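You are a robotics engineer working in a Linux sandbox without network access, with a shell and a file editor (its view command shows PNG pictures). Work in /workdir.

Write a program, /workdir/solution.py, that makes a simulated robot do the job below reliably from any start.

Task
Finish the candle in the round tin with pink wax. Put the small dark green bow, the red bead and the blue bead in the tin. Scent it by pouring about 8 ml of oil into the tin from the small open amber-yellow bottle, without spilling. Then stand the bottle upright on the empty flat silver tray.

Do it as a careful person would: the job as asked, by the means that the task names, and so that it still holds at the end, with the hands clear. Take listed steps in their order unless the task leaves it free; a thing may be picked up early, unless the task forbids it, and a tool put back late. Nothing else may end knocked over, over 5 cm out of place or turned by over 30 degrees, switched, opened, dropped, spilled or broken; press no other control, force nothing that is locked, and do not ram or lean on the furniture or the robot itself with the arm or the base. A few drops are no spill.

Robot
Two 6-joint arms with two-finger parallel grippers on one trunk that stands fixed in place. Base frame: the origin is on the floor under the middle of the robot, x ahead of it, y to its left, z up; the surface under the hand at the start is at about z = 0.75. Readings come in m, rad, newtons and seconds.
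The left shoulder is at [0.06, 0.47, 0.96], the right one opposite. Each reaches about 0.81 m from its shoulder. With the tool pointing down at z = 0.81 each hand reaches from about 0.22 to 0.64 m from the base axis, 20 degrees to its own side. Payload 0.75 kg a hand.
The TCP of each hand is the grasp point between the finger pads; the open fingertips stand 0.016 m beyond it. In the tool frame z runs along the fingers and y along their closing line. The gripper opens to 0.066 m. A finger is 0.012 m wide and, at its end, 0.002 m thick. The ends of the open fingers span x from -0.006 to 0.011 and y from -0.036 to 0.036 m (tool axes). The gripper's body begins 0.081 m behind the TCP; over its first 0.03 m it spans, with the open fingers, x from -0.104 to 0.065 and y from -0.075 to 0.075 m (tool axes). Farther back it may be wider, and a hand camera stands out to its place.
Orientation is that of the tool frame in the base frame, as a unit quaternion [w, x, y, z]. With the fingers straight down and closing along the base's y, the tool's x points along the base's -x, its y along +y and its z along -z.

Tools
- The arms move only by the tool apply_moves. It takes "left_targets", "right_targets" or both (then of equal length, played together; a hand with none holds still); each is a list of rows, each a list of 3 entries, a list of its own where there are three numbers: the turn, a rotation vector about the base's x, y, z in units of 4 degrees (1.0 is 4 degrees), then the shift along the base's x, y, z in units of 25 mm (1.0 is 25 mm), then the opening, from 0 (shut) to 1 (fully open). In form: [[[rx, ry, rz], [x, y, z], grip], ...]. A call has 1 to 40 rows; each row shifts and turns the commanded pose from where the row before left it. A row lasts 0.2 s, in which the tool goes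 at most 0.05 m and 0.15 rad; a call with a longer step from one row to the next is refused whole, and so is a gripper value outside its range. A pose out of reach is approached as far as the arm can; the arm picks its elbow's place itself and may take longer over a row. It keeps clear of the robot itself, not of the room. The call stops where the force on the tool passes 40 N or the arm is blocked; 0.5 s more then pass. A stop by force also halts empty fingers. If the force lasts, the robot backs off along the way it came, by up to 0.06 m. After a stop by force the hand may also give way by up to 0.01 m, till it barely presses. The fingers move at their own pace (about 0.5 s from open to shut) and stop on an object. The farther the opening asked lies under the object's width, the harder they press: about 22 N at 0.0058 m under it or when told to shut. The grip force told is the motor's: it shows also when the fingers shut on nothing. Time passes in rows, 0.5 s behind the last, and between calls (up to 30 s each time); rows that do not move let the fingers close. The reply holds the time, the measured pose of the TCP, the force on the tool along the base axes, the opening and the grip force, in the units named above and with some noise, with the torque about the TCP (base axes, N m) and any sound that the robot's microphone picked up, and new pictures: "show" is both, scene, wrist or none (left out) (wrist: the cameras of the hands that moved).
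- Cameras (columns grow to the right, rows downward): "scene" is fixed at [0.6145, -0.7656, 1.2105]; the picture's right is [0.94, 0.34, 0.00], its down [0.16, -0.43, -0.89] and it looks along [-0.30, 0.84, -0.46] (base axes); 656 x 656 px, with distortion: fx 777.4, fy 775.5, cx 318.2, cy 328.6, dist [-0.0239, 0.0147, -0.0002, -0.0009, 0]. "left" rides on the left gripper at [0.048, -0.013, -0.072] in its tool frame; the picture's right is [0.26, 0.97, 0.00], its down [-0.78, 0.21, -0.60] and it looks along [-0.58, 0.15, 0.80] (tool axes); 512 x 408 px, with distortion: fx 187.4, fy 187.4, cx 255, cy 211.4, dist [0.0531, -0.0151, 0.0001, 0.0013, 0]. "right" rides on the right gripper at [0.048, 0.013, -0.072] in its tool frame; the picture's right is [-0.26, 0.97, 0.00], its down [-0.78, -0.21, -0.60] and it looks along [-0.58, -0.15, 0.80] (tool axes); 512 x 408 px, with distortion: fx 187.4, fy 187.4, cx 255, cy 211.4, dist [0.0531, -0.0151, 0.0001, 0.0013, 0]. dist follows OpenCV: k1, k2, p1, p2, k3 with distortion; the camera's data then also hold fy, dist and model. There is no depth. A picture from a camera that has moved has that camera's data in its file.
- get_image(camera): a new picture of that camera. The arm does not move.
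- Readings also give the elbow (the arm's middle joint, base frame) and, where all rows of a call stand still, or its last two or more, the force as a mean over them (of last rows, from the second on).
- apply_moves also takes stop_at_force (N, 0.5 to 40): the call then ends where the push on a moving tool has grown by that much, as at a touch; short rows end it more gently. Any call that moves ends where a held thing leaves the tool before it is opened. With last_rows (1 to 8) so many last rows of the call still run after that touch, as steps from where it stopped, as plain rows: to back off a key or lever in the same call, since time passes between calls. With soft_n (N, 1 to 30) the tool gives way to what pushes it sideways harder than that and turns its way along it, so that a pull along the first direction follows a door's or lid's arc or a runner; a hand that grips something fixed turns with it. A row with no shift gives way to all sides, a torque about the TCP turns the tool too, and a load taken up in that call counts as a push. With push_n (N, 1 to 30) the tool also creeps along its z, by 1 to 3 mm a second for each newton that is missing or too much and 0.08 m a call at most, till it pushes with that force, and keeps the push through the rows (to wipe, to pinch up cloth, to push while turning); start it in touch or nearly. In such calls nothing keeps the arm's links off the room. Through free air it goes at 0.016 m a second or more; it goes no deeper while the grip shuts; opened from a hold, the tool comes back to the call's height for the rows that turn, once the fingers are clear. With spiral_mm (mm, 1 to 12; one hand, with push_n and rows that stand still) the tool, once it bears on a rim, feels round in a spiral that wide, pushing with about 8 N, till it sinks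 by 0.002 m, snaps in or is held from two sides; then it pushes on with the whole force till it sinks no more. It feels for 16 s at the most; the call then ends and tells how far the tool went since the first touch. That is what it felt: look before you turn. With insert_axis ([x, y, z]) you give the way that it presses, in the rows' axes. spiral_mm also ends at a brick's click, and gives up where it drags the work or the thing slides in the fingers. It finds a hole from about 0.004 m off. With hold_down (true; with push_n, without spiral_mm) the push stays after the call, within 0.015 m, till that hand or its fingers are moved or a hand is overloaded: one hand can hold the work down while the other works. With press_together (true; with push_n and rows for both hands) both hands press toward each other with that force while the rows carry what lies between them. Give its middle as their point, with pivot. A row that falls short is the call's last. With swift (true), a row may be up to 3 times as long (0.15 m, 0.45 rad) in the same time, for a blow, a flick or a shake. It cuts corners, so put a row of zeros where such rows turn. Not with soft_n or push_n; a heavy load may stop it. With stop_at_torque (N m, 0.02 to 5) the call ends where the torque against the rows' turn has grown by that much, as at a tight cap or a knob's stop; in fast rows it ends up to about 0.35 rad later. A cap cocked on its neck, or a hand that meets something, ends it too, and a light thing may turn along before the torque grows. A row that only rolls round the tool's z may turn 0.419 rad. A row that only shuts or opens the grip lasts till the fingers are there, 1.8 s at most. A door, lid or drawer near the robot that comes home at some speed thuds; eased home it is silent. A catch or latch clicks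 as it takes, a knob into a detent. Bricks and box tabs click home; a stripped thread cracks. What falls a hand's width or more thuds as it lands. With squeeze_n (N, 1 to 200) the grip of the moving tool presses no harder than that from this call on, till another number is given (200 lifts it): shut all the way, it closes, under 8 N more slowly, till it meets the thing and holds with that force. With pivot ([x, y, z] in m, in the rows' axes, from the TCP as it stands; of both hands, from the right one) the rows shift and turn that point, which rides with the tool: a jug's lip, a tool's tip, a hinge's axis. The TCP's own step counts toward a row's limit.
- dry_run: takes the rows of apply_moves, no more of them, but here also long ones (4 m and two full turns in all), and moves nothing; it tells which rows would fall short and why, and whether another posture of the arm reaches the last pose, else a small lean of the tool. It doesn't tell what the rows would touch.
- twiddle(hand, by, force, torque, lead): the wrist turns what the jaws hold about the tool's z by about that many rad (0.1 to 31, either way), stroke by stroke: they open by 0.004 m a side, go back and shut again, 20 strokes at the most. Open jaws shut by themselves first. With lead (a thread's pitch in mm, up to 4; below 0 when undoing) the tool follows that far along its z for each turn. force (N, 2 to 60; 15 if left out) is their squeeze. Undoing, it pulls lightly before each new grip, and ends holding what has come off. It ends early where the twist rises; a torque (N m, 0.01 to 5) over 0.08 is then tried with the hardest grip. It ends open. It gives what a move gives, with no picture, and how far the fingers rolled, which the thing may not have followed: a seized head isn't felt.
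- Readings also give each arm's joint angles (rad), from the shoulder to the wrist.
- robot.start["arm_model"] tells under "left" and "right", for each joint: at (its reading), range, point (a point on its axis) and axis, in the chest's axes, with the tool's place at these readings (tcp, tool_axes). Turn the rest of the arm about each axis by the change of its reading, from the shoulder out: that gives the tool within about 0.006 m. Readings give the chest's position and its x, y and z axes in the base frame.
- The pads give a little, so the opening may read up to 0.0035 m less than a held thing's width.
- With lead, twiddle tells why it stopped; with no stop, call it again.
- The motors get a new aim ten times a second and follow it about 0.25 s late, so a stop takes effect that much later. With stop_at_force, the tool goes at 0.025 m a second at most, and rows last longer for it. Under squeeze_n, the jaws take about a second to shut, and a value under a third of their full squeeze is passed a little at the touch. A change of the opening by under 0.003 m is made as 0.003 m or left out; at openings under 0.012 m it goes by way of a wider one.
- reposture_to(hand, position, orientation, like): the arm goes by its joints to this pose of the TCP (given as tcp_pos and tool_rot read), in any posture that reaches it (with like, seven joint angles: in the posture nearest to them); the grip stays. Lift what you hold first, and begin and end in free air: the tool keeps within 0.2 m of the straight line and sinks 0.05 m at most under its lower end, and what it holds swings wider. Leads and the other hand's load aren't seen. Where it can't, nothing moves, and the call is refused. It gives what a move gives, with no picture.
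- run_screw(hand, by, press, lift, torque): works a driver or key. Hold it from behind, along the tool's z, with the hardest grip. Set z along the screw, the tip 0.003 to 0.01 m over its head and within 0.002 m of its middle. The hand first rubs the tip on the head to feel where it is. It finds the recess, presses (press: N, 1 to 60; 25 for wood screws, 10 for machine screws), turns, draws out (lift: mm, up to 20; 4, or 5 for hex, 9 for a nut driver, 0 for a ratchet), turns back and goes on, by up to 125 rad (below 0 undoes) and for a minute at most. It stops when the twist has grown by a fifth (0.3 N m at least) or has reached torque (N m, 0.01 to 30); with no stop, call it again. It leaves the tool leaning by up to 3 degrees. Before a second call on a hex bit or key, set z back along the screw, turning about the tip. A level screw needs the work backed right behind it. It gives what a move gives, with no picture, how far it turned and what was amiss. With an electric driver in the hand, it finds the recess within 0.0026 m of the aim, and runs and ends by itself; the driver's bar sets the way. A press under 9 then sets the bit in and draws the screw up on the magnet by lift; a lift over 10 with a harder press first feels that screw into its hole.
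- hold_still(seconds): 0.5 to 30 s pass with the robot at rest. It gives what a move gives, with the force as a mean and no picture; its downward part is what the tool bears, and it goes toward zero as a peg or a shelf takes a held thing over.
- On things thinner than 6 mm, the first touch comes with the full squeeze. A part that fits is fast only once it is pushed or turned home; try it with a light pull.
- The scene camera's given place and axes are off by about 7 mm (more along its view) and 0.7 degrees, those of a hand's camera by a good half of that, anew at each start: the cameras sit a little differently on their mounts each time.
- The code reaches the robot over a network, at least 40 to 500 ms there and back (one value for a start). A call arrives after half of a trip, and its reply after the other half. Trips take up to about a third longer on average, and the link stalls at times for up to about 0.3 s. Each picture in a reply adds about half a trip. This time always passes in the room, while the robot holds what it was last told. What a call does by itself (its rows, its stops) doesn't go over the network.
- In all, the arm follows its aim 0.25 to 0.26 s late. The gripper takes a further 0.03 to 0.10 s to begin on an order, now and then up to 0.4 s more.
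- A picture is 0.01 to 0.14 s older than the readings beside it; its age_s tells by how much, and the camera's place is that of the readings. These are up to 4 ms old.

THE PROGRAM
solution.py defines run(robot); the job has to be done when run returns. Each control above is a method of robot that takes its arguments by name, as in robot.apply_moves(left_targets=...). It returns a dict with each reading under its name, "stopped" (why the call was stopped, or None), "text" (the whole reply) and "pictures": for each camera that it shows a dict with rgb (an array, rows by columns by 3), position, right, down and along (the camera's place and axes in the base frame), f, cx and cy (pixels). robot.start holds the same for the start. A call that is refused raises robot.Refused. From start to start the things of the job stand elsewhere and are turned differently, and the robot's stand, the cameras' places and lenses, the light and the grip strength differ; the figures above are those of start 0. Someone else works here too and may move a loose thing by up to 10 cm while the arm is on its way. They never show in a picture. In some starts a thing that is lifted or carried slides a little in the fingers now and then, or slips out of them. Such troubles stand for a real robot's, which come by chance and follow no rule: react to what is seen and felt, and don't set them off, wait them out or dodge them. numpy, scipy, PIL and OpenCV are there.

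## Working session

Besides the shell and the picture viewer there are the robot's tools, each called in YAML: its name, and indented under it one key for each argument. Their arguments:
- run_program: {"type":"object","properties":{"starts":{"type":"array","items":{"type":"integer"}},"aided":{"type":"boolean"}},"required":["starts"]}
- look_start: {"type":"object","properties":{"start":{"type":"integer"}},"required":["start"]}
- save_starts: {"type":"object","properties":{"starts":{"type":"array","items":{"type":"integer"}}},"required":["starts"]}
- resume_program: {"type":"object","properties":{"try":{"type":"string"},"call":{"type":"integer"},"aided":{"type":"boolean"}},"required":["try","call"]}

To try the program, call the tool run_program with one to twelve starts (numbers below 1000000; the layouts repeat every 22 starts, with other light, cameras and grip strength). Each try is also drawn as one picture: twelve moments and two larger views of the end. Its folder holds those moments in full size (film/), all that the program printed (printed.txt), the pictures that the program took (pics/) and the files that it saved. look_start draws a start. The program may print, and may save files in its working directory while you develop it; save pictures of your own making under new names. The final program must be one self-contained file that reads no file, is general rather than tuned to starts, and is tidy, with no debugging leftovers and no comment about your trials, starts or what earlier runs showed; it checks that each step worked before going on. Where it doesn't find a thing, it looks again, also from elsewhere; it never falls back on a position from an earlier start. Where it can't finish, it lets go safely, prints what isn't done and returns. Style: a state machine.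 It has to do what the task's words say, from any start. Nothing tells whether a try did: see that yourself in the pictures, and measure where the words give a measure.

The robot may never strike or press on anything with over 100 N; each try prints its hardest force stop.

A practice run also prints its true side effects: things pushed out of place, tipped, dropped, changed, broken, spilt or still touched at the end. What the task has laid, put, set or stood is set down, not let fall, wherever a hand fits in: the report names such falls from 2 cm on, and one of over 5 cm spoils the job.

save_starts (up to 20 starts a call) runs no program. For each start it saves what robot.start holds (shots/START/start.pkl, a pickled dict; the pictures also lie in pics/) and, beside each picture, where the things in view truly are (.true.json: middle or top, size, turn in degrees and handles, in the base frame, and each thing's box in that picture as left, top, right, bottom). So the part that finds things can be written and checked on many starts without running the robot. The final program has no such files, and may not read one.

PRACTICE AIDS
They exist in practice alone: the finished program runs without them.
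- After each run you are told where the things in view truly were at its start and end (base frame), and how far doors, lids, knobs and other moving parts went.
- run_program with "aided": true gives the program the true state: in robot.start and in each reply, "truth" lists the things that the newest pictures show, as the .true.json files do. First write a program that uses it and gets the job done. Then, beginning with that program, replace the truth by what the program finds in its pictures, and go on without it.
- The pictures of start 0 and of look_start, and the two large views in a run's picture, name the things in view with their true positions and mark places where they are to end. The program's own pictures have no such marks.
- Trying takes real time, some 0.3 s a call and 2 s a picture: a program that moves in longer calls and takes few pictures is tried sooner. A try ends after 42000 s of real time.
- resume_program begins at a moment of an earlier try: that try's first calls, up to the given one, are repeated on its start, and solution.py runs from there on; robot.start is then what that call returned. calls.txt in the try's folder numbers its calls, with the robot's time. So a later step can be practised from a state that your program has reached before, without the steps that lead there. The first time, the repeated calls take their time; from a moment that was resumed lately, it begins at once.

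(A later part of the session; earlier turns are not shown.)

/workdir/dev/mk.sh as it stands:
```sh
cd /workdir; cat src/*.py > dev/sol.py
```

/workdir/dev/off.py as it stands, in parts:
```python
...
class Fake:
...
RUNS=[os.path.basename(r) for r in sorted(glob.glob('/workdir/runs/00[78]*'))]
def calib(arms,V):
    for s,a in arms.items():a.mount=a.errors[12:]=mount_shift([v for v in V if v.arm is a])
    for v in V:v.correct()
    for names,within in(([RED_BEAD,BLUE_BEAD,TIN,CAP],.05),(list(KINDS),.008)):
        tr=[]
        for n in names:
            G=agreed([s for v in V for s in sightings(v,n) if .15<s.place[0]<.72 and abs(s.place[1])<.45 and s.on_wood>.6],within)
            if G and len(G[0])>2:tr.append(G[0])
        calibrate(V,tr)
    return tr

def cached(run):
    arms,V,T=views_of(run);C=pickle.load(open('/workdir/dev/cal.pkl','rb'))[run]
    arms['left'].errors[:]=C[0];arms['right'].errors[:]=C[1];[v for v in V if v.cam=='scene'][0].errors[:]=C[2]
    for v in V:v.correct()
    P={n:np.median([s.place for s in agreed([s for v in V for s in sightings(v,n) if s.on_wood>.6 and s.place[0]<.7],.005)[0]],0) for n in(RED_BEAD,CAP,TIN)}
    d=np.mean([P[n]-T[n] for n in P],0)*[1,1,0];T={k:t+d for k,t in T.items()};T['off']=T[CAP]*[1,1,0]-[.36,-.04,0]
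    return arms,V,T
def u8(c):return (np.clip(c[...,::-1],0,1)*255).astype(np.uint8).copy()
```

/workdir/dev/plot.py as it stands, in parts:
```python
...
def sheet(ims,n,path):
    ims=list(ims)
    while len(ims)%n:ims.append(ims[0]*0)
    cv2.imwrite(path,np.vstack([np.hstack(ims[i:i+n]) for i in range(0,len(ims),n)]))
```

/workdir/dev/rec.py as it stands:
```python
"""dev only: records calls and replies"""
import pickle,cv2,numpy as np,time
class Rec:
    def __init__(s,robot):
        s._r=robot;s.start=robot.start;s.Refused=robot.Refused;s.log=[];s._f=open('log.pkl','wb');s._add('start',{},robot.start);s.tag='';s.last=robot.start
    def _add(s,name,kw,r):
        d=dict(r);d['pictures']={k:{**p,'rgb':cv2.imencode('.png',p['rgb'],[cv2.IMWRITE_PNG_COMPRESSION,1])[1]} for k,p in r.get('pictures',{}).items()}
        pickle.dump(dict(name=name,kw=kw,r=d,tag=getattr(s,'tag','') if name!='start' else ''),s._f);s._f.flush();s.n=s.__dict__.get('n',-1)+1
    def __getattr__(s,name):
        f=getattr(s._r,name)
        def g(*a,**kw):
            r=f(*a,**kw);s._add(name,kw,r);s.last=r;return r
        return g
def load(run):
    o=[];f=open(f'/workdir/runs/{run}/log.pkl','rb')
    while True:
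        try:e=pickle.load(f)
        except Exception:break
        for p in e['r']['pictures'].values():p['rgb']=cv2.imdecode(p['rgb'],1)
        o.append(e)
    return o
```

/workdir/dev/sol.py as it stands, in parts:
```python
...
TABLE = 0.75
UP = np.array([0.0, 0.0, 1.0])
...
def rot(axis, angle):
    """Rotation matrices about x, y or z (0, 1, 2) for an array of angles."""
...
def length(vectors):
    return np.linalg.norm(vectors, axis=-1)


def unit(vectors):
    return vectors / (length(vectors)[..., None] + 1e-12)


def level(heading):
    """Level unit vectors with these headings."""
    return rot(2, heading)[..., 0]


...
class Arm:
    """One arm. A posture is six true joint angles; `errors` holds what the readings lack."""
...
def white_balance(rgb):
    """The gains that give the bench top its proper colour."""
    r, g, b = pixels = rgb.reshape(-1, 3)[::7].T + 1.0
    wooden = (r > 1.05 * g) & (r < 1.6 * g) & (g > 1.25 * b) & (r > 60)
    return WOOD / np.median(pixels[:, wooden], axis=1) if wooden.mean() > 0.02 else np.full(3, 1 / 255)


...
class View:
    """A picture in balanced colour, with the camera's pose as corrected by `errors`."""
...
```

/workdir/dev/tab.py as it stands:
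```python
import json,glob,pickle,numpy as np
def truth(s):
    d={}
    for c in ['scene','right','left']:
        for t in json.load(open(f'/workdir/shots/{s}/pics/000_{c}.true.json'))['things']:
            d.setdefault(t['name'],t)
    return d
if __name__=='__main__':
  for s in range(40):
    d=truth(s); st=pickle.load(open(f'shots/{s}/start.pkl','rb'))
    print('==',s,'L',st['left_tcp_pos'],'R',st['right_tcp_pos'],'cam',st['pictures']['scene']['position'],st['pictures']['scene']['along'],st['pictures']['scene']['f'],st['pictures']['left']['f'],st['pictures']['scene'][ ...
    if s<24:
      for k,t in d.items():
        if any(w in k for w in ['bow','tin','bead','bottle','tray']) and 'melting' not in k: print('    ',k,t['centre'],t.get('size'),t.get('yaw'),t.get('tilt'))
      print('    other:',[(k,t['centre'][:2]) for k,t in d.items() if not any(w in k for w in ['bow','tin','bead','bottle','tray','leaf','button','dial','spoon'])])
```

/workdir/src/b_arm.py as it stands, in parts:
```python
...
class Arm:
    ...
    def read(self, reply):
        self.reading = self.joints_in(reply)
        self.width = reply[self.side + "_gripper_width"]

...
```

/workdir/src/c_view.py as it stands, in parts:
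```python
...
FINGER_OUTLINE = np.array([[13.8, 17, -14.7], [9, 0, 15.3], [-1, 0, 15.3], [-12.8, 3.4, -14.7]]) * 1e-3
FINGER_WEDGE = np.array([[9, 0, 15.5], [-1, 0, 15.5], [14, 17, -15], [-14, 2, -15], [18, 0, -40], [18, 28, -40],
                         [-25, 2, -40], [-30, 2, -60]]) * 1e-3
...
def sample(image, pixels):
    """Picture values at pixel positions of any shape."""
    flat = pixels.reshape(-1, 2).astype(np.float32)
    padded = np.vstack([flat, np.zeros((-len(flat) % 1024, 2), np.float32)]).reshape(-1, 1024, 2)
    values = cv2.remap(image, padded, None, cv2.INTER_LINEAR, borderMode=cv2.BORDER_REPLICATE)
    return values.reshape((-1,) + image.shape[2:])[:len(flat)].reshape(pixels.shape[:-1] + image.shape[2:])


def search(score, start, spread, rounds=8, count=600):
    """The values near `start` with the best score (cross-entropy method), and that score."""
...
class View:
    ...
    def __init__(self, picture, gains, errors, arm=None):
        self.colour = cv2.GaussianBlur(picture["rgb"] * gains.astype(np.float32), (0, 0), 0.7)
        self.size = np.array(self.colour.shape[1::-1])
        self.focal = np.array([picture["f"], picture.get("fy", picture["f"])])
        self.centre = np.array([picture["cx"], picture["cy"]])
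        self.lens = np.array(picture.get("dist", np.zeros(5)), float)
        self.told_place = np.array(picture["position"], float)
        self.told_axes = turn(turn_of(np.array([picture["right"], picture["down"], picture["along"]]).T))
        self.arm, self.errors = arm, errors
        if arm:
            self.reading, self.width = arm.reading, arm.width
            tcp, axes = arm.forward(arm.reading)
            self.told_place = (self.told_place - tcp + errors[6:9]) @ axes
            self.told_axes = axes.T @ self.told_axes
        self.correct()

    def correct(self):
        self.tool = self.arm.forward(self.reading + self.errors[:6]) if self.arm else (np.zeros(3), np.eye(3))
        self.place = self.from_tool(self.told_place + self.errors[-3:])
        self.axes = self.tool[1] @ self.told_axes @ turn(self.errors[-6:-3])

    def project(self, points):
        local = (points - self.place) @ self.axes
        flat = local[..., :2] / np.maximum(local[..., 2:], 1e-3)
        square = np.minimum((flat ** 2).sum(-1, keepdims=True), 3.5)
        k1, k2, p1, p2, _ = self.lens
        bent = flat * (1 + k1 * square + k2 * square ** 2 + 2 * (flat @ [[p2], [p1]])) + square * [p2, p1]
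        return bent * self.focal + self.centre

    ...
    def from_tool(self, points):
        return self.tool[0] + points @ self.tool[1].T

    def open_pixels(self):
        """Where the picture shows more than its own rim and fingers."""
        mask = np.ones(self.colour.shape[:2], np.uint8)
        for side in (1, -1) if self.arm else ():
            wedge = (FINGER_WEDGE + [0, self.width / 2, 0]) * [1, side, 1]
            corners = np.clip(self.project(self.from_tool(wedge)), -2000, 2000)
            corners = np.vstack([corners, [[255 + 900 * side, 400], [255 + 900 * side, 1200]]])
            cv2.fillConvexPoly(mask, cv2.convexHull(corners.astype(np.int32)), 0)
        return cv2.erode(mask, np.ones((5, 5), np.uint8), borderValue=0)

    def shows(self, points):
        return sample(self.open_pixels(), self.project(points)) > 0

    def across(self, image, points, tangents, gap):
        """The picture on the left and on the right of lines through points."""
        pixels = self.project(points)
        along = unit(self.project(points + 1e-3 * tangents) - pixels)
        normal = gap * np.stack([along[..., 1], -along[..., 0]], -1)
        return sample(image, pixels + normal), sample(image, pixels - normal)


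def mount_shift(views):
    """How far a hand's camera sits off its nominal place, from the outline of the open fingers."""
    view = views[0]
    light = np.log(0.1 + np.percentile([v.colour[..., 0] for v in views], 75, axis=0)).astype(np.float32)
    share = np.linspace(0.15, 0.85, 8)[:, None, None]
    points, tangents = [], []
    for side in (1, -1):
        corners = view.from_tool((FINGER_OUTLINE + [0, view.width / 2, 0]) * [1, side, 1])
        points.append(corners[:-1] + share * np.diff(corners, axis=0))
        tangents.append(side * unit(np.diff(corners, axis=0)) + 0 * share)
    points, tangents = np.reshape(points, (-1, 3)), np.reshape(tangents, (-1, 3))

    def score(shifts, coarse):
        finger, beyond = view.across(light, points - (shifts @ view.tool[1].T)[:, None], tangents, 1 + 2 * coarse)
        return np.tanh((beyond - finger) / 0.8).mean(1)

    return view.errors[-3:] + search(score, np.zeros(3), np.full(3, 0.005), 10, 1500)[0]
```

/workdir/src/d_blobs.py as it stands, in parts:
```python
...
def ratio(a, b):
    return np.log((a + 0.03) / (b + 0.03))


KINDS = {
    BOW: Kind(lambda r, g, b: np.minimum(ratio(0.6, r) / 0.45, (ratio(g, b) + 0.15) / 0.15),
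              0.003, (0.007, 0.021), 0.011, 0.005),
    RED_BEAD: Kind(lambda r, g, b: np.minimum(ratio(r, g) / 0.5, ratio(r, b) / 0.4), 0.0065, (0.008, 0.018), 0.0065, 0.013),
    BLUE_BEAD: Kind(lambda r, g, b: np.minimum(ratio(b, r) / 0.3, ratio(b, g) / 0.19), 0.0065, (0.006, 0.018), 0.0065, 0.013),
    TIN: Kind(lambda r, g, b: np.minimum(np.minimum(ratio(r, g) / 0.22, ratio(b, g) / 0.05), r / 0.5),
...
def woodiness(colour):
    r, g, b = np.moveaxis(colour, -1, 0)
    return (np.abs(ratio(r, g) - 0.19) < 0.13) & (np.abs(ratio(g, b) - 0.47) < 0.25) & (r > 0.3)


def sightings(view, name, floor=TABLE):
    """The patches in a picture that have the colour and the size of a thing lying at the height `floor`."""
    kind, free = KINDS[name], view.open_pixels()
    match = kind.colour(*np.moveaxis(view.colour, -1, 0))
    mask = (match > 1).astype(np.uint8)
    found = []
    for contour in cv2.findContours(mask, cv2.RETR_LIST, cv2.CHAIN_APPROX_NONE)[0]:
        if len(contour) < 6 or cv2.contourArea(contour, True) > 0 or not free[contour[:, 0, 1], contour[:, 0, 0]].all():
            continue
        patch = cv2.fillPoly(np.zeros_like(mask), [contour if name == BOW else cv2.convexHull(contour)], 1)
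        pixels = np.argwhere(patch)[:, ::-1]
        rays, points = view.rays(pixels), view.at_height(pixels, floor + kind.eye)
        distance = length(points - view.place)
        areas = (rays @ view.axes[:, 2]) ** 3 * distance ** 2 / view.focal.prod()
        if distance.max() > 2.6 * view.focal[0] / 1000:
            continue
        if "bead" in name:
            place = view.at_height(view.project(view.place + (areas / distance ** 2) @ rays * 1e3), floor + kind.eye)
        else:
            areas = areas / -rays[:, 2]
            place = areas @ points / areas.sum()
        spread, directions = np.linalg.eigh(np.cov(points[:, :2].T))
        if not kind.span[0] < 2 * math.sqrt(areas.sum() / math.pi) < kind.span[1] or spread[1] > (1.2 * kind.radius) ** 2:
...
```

View /workdir/viz/a.png

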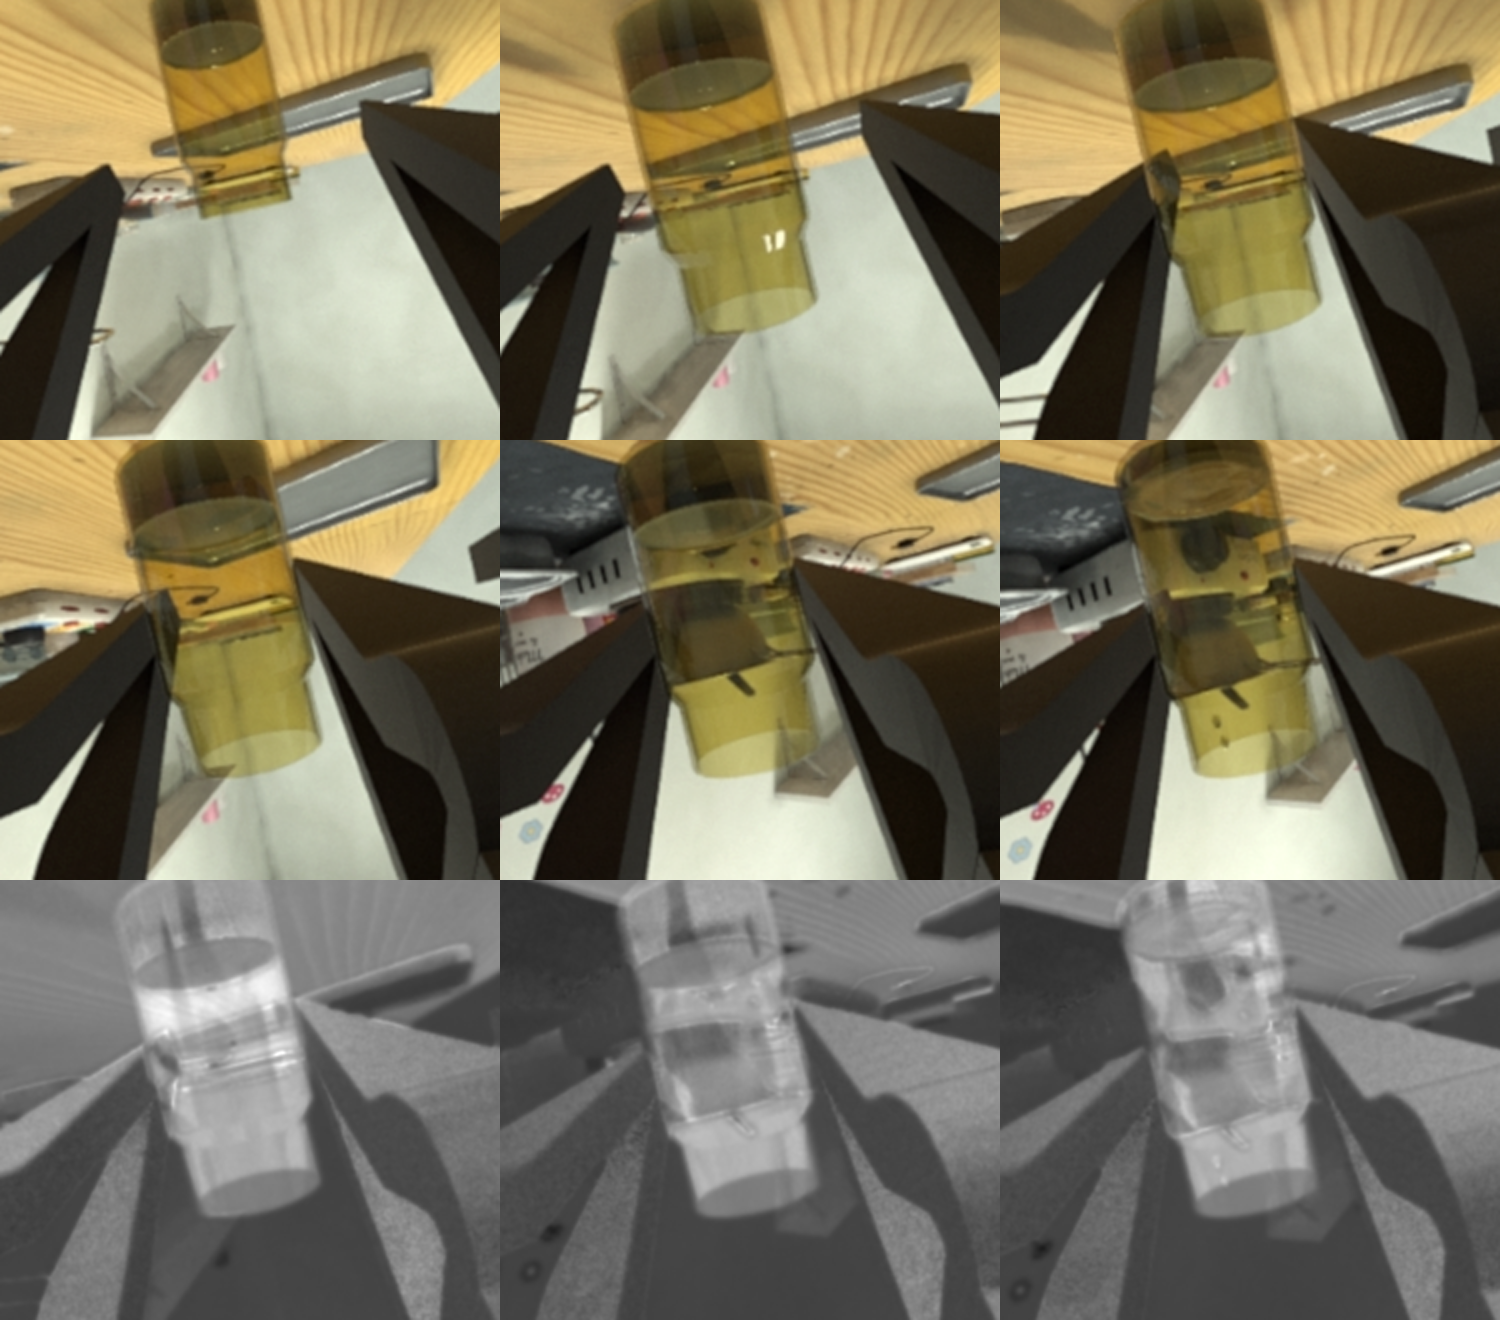

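```bash
cd /workdir; python - <<'E'
s=open('src/c_view.py').read()
a=s.index("    def open_pixels(")
s=s[:a]+'''    def shows(self, points):
        """Which points are in the picture, near enough to tell, and not behind the fingers."""
        return (sample(self.free, self.project(points)) > 0) & (length(points - self.place) < self.reach)

    def across(self, image, line, gap):
        """How much greater `image` is on the right of each piece of a line than on its left; 0 if hidden."""
        pixels = self.project(line)
        middles, steps = (pixels[..., 1:, :] + pixels[..., :-1, :]) / 2, np.diff(pixels, axis=-2)
        right = gap * unit(steps[..., ::-1] * [-1, 1])
        return (sample(image, middles + right) - sample(image, middles - right)) * sample(self.free, middles)

    def mask_fingers(self):
        mask = np.ones(self.colour.shape[:2], np.uint8)
        for side in (1, -1) if self.arm else ():
            wedge = (FINGER_WEDGE + [0, self.width / 2, 0]) * [1, side, 1]
            corners = np.clip(self.project(self.from_tool(wedge)), -2000, 2000)
            corners = np.vstack([corners, self.centre + [[900 * side, 200], [900 * side, 1000]]])
            cv2.fillConvexPoly(mask, cv2.convexHull(corners.astype(np.int32)), 0)
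        self.free = cv2.erode(mask, np.ones((5, 5), np.uint8), borderValue=0)


def mount_shift(views):
    """How far a hand's camera sits off its nominal place, from the outline of the open fingers."""
    view = views[0]
    view.free[:] = 1
    light = np.log(0.1 + np.percentile([v.colour[..., 0] for v in views], 75, axis=0)).astype(np.float32)
    edge = np.vstack([np.linspace(a, b, n, endpoint=False) for a, b, n in zip(FINGER_OUTLINE, FINGER_OUTLINE[1:], (10, 4, 10))])
    edge = edge + [0, view.width / 2, 0]
    edges = view.from_tool(np.array([edge, edge[::-1] * [1, -1, 1]]))

    def score(shifts, coarse):
        moved = edges - (shifts @ view.tool[1].T)[:, None, None]
        return np.tanh(view.across(light, moved, 1 + 2 * coarse) / 0.8).mean((1, 2))

    return view.errors[-3:] + search(score, np.zeros(3), np.full(3, 0.005), 10, 1500)[0]


'''
s=s.replace("        self.correct()\n\n    def correct","        self.correct()\n        self.mask_fingers()\n\n    def correct")
s=s.replace("        self.size = np.array(self.colour.shape[1::-1])\n","")
s=s.replace("        self.centre = np.array([picture","        self.reach = 0.0026 * self.focal[0]     # where a pixel gets too wide for a bead\n        self.centre = np.array([picture")
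open('src/c_view.py','w').write(s)
s=open('src/d_blobs.py').read()
s=s.replace("kind, free = KINDS[name], view.open_pixels()","kind = KINDS[name]").replace("not free[","not view.free[").replace("2.6 * view.focal[0] / 1000","view.reach")
open('src/d_blobs.py','w').write(s)
s=open('dev/off.py').read()
s=s.replace("for v in V:v.correct()","for v in V:v.correct();v.mask_fingers()")
open('dev/off.py','w').write(s)
E
cat > src/f_large.py <<'E'
# ---------------------------------------------------------------------------------------------
# Larger things, found by their shape

BOTTLE, TRAY = "bottle", "tray"
BOTTLE_RADIUS, NECK_RADIUS, BOTTLE_HEIGHT = 0.0175, 0.0145, 0.067
BOTTLE_SIDE = np.array([(h, BOTTLE_RADIUS) for h in np.linspace(0.001, 0.048, 9)]
                       + [(h, NECK_RADIUS) for h in np.linspace(0.053, BOTTLE_HEIGHT, 4)])
TRAY_HALF, TRAY_HEIGHT = np.array([0.11, 0.065]), 0.012
POT_RADIUS, POT_RIM = 0.07, TABLE + 0.129
HANDLE_END, HANDLE_HALF_WIDTH, HANDLE_LEVEL = 0.185, 0.012, TABLE + 0.125
CELL = 0.004


def chart(z):
    """A level grid over the part of the bench that the arms can work in."""
    x, y = np.meshgrid(np.arange(0.15, 0.9, CELL), np.arange(-0.5, 0.55, CELL), indexing="ij")
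    return np.stack([x, y, np.full_like(x, z)], -1)


def overhead(views, measure, points):
    """The mean of a measure of colour over the views that show each point from above; 0 where none does."""
    total, count = 0, 0.5
    for view in views:
        shown = view.shows(points) & (unit(points - view.place)[..., 2] < -0.3)
        total, count = total + shown * measure(sample(view.colour, view.project(points))), count + shown
    return (total / count).astype(np.float32)


def greyness(colour):
    """1 on bare metal, -1 on the bench, 0 on anything else."""
    r, g, b = np.moveaxis(colour, -1, 0)
    return 1.0 * ((np.abs(ratio(r, b)) < 0.22) & (np.abs(ratio(r, g)) < 0.12) & (g > 0.27)) - woodiness(colour)


def yellowness(colour):
    return ratio(colour[..., 1], colour[..., 2])


def find_tray(views):
    """The tray's middle and heading, and how well it matches (1 at best)."""
    grid = chart(TABLE + 0.006)
    grey = overhead(views, greyness, grid)
    offsets = grid[:71, :71] - grid[35, 35]
    best = (-1, None, None)
    for heading in np.radians(np.arange(0, 180, 3)):
        beyond = (np.abs(offsets @ rot(2, heading))[..., :2] - TRAY_HALF).max(-1)
        inside, around = beyond < -0.003, (beyond > 0.003) & (beyond < 0.016)
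        match = cv2.filter2D(grey, -1, (inside / inside.sum() - around / around.sum()) / 2, borderType=cv2.BORDER_CONSTANT)
        if match.max() > best[0]:
            best = (match.max(), grid.reshape(-1, 3)[match.argmax()], heading)
    return best[1], best[2], best[0]


def find_pot(views):
    """The middle of the melting pot's rim, the heading of its wire handle, and how well the rim matches."""
    grid = chart(POT_RIM)
    light = overhead(views, lambda colour: np.log(colour.min(-1) + 0.1) - np.log(0.4), grid)
    offsets = grid[:41, :41] - grid[20, 20]
    radii, angles = length(offsets), np.arctan2(offsets[..., 1], offsets[..., 0])
    match = 0
    for part in range(12):
        sector = np.floor(angles * 6 / math.pi) % 12 == part
        rim, well = sector & (np.abs(radii - POT_RADIUS) < 0.004), sector & (np.abs(radii - POT_RADIUS + 0.016) < 0.006)
        match = match + np.tanh(cv2.filter2D(light, -1, rim / rim.sum() - well / well.sum()) / 0.25) / 12
    middle = grid.reshape(-1, 3)[match.argmax()] * [1, 1, 0] + HANDLE_LEVEL * UP

    headings = np.radians(np.arange(0, 360, 1.0))[:, None]
    spine = middle + np.linspace(POT_RADIUS + 0.03, HANDLE_END - 0.012, 12)[:, None] * level(headings)
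    votes = 0
    for view in views:
        blue = np.log(view.colour[..., 2] + 0.1)
        gap = 0.002 * view.focal[0] / length(middle - view.place) + 0.5
        for side in (1, -1):
            wire, step = spine + side * HANDLE_HALF_WIDTH * level(headings + math.pi / 2), 0.003 * level(headings + math.pi / 2)
            ridge = view.across(blue, wire - step, gap) - view.across(blue, wire + step, gap)
            votes = votes + np.abs(np.tanh(ridge / 0.3).mean(-1))
    return middle, headings[votes.argmax(), 0], match.max(), votes


def around_bottle(eye, foot, axis):
    """Directions square to bottles' axes, toward the eye and to its side, and the distance to the eye."""
    toward = eye - foot
    toward = toward - (toward * axis).sum(-1, keepdims=True) * axis
    return unit(toward)[:, None], np.cross(axis, unit(toward))[:, None], length(toward)[:, None, None]


def bottle_outline(eye, foot, axis):
    """The outlines of bottles as seen from `eye`."""
    toward, aside, distance = around_bottle(eye, foot, axis)
    heights, radii = BOTTLE_SIDE[:, :1], BOTTLE_SIDE[:, 1:]
    grazing = np.arccos(np.minimum(radii / distance, 1))
    above = ((eye - foot) * axis).sum(-1)[:, None, None] > BOTTLE_HEIGHT
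    share = np.linspace(0, 1, 8)[1:-1, None]
    mouth = grazing[:, -1:] + share * (np.where(above, 2 * math.pi, 0) - 2 * grazing[:, -1:])
    angles = np.concatenate([grazing, mouth, -grazing[:, ::-1], (2 * share - 1) * grazing[:, :1], grazing[:, :1]], 1)
    order = np.r_[np.arange(len(radii)), [-1] * 6, np.arange(len(radii))[::-1], [0] * 7]
    return foot[:, None] + heights[order] * axis[:, None] + radii[order] * (np.cos(angles) * toward + np.sin(angles) * aside)


def bottle_match(views, foot, axis, coarse):
    """How well bottles match the pictures: up to 1 for each that shows them whole."""
    total = 0
    for view in views:
        gap = 1.2 + coarse * view.focal[0] / length(foot.mean(0) - view.place)
        contrast = view.across(view.yellow, bottle_outline(view.place, foot, axis), gap)
        total = total + np.tanh(-contrast / 0.2).mean(-1)
    return total


def find_bottle(views, near=None, floor=TABLE):
    """The foot of the standing bottle and how well it matches; looks within 12 cm of `near` if given."""
    feet = chart(floor).reshape(-1, 3)
    if near is not None:
        feet = feet[length(feet - near) < 0.12]
    body = feet[:, None] + np.outer([0.012, 0.03, 0.048], UP)
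    hint = 0
    for view in views:
        aside = 0.026 * unit(np.cross(UP, view.place - feet))[:, None]
        middle, left, right = (sample(view.yellow, view.project(body + k * aside)) for k in (0, 1, -1))
        hint = hint + (np.clip(middle - np.maximum(left, right), -0.1, 0.25) * view.shows(body)).mean(-1)
    found = []
    for _ in range(3):
        start = feet[hint.argmax()]
        hint[length(feet - start) < 0.025] = -np.inf
        flat, match = search(lambda trials, coarse: bottle_match(
            views, np.c_[trials, np.full(len(trials), floor)], UP + 0 * trials[:, :1], 0.004 * coarse), start[:2], [0.007] * 2, 6, 150)
        found.append((match, np.r_[flat, floor]))
    match, foot = max(found, key=lambda pair: pair[0])
    return foot, match / max(1, sum(view.shows(foot + np.outer([0.01, 0.035, 0.06], UP)).mean() for view in views)), found


E
sed -i 's|^        self.focal = np.array|        self.yellow = ratio(self.colour[..., 1], self.colour[..., 2])\n        self.focal = np.array|' src/c_view.py
sh dev/mk.sh
cat > dev/t4.py <<'E'
from off import *
ims=[]
for k,run in enumerate(RUNS):
    arms,V,T=cached(run);t=[time.time()];TT=truth(int(run.split('start')[1])%22)
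    m=mount_shift([v for v in V if v.cam=='right'])-arms['right'].errors[12:];[v.mask_fingers() for v in V]
    p,h,sc=find_tray(V);t.append(time.time());o='tray %s %.0f %.2f'%((p-T['tray'])[:2]*1e3,(np.degrees(h)-TT['cooling tray']['yaw'])%180-90,sc)
    p,h,sc,votes=find_pot(V);t.append(time.time());vv=np.roll(votes,-votes.argmax());o+=' pot %s %.0f %.2f %.1f/%.1f'%((p-T['off'])[:2]*1e3,np.degrees(h),sc,vv[0],vv[15:-15].max())
    f,sc,fo=find_bottle(V);t.append(time.time());o+=' bottle %s %.2f %s'%((f-T['bottle'])[:2]*1e3,sc,np.array([x[0] for x in fo]))
    print(run[4:],m*1e3,o,np.diff(t))
    if k in(0,2,4):
      for z in(.870,.876,.882):
        G=np.stack(np.meshgrid(np.arange(-.22,.1,.0007),np.arange(.1,-.1,-.0007),[0]),-1)[:,:,0]+[p[0],p[1],z]
        St=[np.where(v.shows(G)[...,None],sample(v.colour,v.project(G)),np.nan) for v in V];ims.append(u8(np.nan_to_num(np.nanmean(St,0))*1.3))
sheet(ims,3,'viz/a.png')
E
python dev/t4.py 2>&1 | grep -v -i warn
```

```text
  St=[np.where(v.shows(G)[...,None],sample(v.colour,v.project(G)),np.nan) for v in V];ims.append(u8(np.nan_to_num(np.nanmean(St,0))*1.3))
start0 [-0.4 -0.4  0.7] tray [0.8 2.3] 0 0.83 pot [704.8  73.3] 172 0.97 8.1/6.1 bottle [0.  0.3] 0.59 [8.2 8.2 8.2] [0.5 0.4 1.8]
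start12 [ 0.  -0.2  0.5] tray [5.2 5.6] 1 0.82 pot [709.2  72.6] 172 0.97 9.6/5.4 bottle [ 1.7 -0. ] 0.54 [7.8 7.8 7.8] [0.5 0.3 1.7]
start13 [ 0.3 -0.5  0.1] tray [1.3 3.7] 0 0.82 pot [708.3  76.7] 173 0.96 8.2/5.8 bottle [-0.1  0.3] 0.61 [7.9 1.6 1.9] [0.5 0.3 1.6]
start15 [ 0.6 -0.3  0.1] tray [-0.5  0.9] 0 0.84 pot [711.5  75.9] 176 0.88 7.5/4.3 bottle [-0.1 -0.5] 0.60 [5.2 2.3 2.1] [0.5 0.3 1.7]
start16 [-0.2 -0.   0.1] tray [2.  2.1] -1 0.86 pot [707.   76.1] 174 0.97 6.5/5.1 bottle [0.2 0.1] 0.50 [6.3 6.3 0.9] [0.4 0.3 1.7]
start20 [-0.2  0.2  0.4] tray [3.1 1.8] 0 0.77 pot [702.1  73.8] 173 0.74 6.1/4.5 bottle [1.2 0.2] 0.63 [6.  6.  1.1] [0.4 0.3 1.3]
start26 [ 0.9 -0.4 -0. ] tray [-0.2  4.2] 0 0.66 pot [701.8  75.2] 173 0.93 5.6/4.9 bottle [0.1 1.5] 0.55 [4.7 4.7 0.9] [0.4 0.3 1.3]
start28 [-0.2  0.   0.2] tray [0.2 4. ] 0 0.86 pot [704.2  76. ] 171 0.97 6.6/4.4 bottle [-0.8  0.1] 0.57 [4.9 4.9 1.3] [0.4 0.3 1.3]
start3 [ 0.5 -0.7  0. ] tray [0.6 3.2] -1 0.88 pot [708.6  74.2] 171 0.98 7.3/5.0 bottle [ 0.6 -0.9] 0.64 [6.6 6.6 1.2] [0.5 0.3 1.7]
start31 [ 0.5 -0.  -0.3] tray [ 2.1 -0.8] 1 0.89 pot [706.1  74.2] 173 0.96 9.3/5.0 bottle [0.7 0.3] 0.50 [7.3 7.3 7.3] [0.5 0.3 1.7]
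start33 [-0.   0.1  0.3] tray [1.5 2.4] 0 0.78 pot [705.5  75.4] 173 0.96 6.6/5.0 bottle [-0.9  0.2] 0.67 [5.1 1.3 0.9] [0.5 0.3 1.7]
start39 [-0.4  0.2  0.4] tray [0.8 2.5] -1 0.88 pot [706.8  74.5] 173 0.96 10.5/5.5 bottle [-0.1  0.6] 0.56 [7.9 1.4 7.9] [0.5 0.3 1.8]
start8 [-0.3 -0.2  0.4] tray [2.3 2.7] 0 0.91 pot [699.3  71.7] 172 0.92 7.8/6.3 bottle [-0.3  0.6] 0.65 [6.5 6.5 1.1] [0.5 0.3 1.8]
```

View /workdir/viz/a.png

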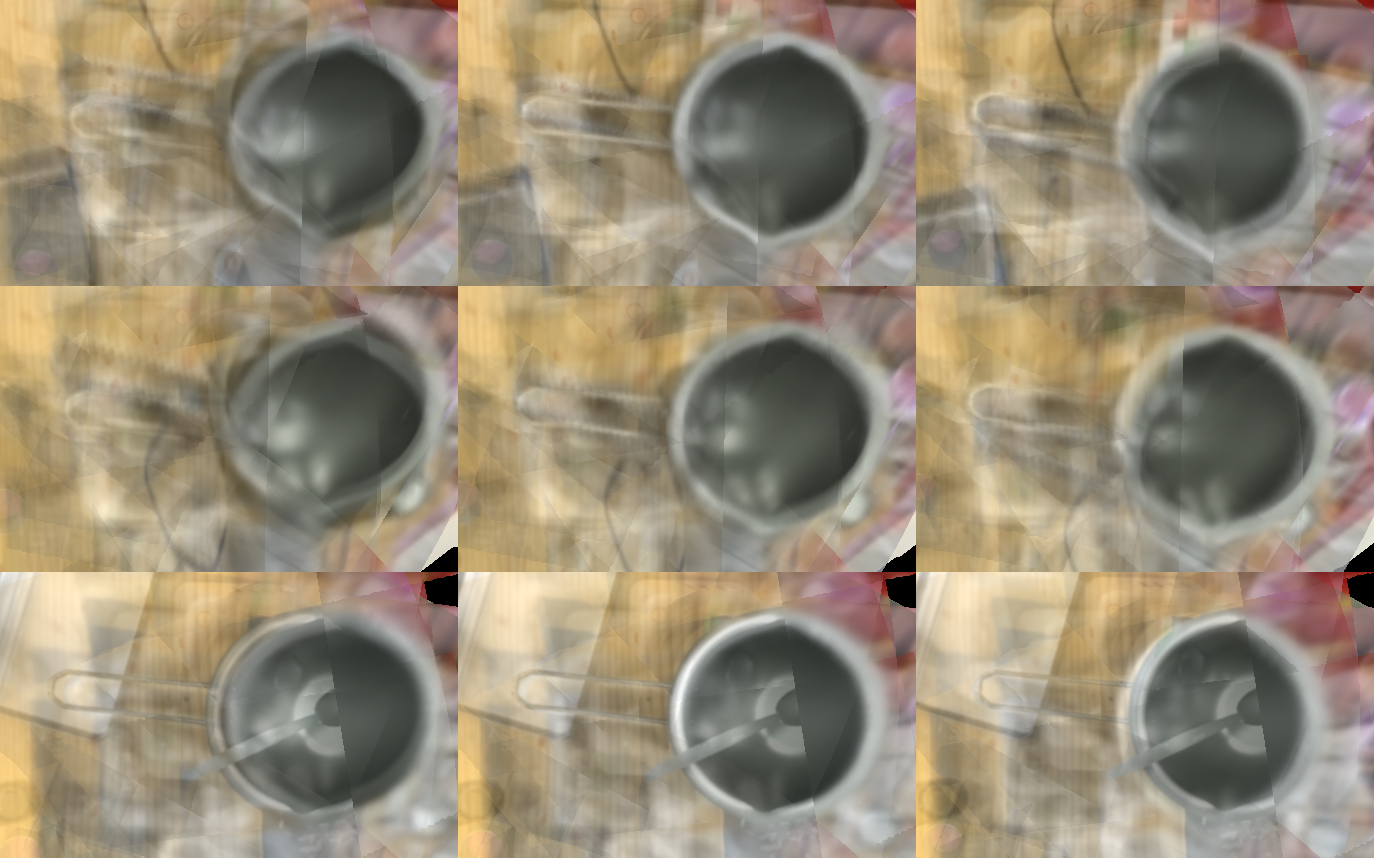

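```bash
cd /workdir; cat > dev/t5.py <<'E'
from off import *
import sol
L=pickle.load(open('runs/006_start22/log.pkl','rb'));P=[l for l in L if 'right' in l['r']['pictures']]
st=pickle.load(open('shots/22/start.pkl','rb'));G=white_balance(st['pictures']['right']['rgb']);A=Arm(Fake(st),'right');A.errors[:6]=[-.032,-.007,.005,.082,.009,.032];A.errors[12:]=[.0006,.0038,.001]
V=[]
for k in range(len(P)):A.read(P[k]['r']);V.append(View(P[k]['r']['pictures']['right'],G,A.errors,A))
ims=[]
def draw(im,v,X,c):
    for u in v.project(X):cv2.circle(im,tuple((((u-[160,80]+.5)*3-.5)*16).astype(int).tolist()),20,c,-1,cv2.LINE_AA,4)
for k in(2,3,4,5,-5):
    v=V[k];f0=v.tool[0]-.04*UP;v.free[:]=v.free
    def pose(t):return f0+t[:,:3],unit(np.c_[t[:,3:5],np.ones(len(t))])
    x,sc=search(lambda t,c:bottle_match([v],*pose(t),.002*c),np.zeros(5),[.004]*3+[.03]*2,14,1500);f,a=pose(x[None])
    o=''
    for col,idx,rng in((1,slice(9,None),np.arange(.013,.016,.0001)),):
        S=[];keep=BOTTLE_SIDE.copy()
        for r in rng:BOTTLE_SIDE[idx,col]=r;S.append(bottle_match([v],f,a,0)[0])
        BOTTLE_SIDE[:]=keep;o+=' neck %.1f'%(rng[np.argmax(S)]*1e3)
    print(k,x[:3]*1e3,np.degrees(x[3:]),round(sc,2),o,(f[0]-v.tool[0])@v.tool[1]*1e3,a[0]@v.tool[1]*100)
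    im=cv2.resize(u8(v.colour[80:300,160:320]*1.4),None,fx=3,fy=3,interpolation=cv2.INTER_CUBIC);draw(im,v,bottle_outline(v.place,f,a)[0],(0,0,255));ims.append(im)
    t,s,D=around_bottle(v.place,f,a);hs=np.arange(-.002,.03,.0001);light=np.log(v.colour[...,1]+.05)
    for ang in(np.linspace(-1.1,1.1,23),np.pi-np.linspace(-1.2,1.2,23)):
        arcs=f+hs[:,None,None]*a+.0163*(np.cos(ang)[:,None]*t[0]+np.sin(ang)[:,None]*s[0]);c=np.tanh(v.across(light,arcs,1.)/.15).mean(1)
        pk=[i for i in range(1,len(c)-1) if abs(c[i])>.35 and abs(c[i])>=np.abs(c[max(0,i-8):i+8]).max()];print('    ',[(round(hs[i]*1e3,1).item(),round(c[i],2).item()) for i in pk])
sheet(ims[1:2]+ims[3:],3,'viz/a.png')
ims=[cv2.resize(u8(V[k].colour),None,fx=.73,fy=.73) for k in(5,6,7,8,14,20,26,30)];sheet(ims,4,'viz/b.png')
E
python dev/t5.py
```

```text
2 [ 2.4 -1.2 -1. ] [-0.5  1.2] 0.57  neck 14.5 [34.1 -2.7 22.7] [-83.3   1.7 -55.3]
     [(1.2, 0.8100000023841858), (3.5, 0.3799999952316284), (7.0, 0.36000001430511475), (13.9, -0.9300000071525574), (22.3, -0.47999998927116394), (29.1, 0.550000011920929)]
     [(2.9, -0.47999998927116394), (13.3, 0.3700000047683716), (14.9, -0.9200000166893005), (24.7, 0.75), (28.5, -0.49000000953674316)]
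3 [ 1.6 -0.8  0.6] [-0.7  0.4] 0.47  neck 14.3 [32.7 -1.9 22.1] [-82.2   1.9 -56.8]
     [(0.6, 0.6600000262260437), (3.4, 0.38999998569488525), (4.6, 0.3799999952316284), (7.3, 0.3700000047683716), (14.2, -0.9200000166893005), (22.6, -0.4699999988079071)]
     [(2.8, -0.4699999988079071), (13.2, 0.38999998569488525), (14.8, -0.9300000071525574), (24.1, 0.7200000286102295), (27.9, -0.5299999713897705)]
4 [ 3.6  4.1 -3.5] [-0.2 -0.1] 0.43  neck 14.7 [32.5 -3.2 29.2] [-80.9   0.9 -58.8]
     [(0.3, 0.8899999856948853), (2.3, 0.8600000143051147), (6.1, 0.36000001430511475), (11.7, 0.4099999964237213), (15.9, -0.9599999785423279), (29.4, -0.3700000047683716)]
     [(4.0, -0.5199999809265137), (15.7, 0.4099999964237213), (17.1, -0.3700000047683716), (22.1, -0.699999988079071)]
5 [ 5.3  3.5 -3.4] [-0.4 -0.4] 0.47  neck 14.7 [32.8 -2.5 29.1] [-82.1  -0.8 -57.1]
     [(0.1, 0.9100000262260437), (2.1, 0.9399999976158142), (13.1, 0.3499999940395355), (15.8, -0.9800000190734863), (26.7, -0.41999998688697815), (29.4, -0.36000001430511475)]
     [(0.2, 0.4099999964237213), (4.8, -0.550000011920929), (20.0, -0.3499999940395355), (24.2, -0.44999998807907104), (26.9, 0.46000000834465027)]
-5 [4.6 3.7 2.2] [ 0.5 -0.6] 0.46  neck 14.9 [28.2 -2.9 25.7] [-82.3  -0.2 -56.7]
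     [(-1.7, 0.38999998569488525), (0.0, -0.5799999833106995), (2.4, -0.699999988079071), (12.8, 0.47999998927116394), (23.2, -0.36000001430511475)]
     [(3.0, 0.7300000190734863), (11.9, -0.4099999964237213), (21.8, -0.44999998807907104), (24.8, 0.4300000071525574)]
```

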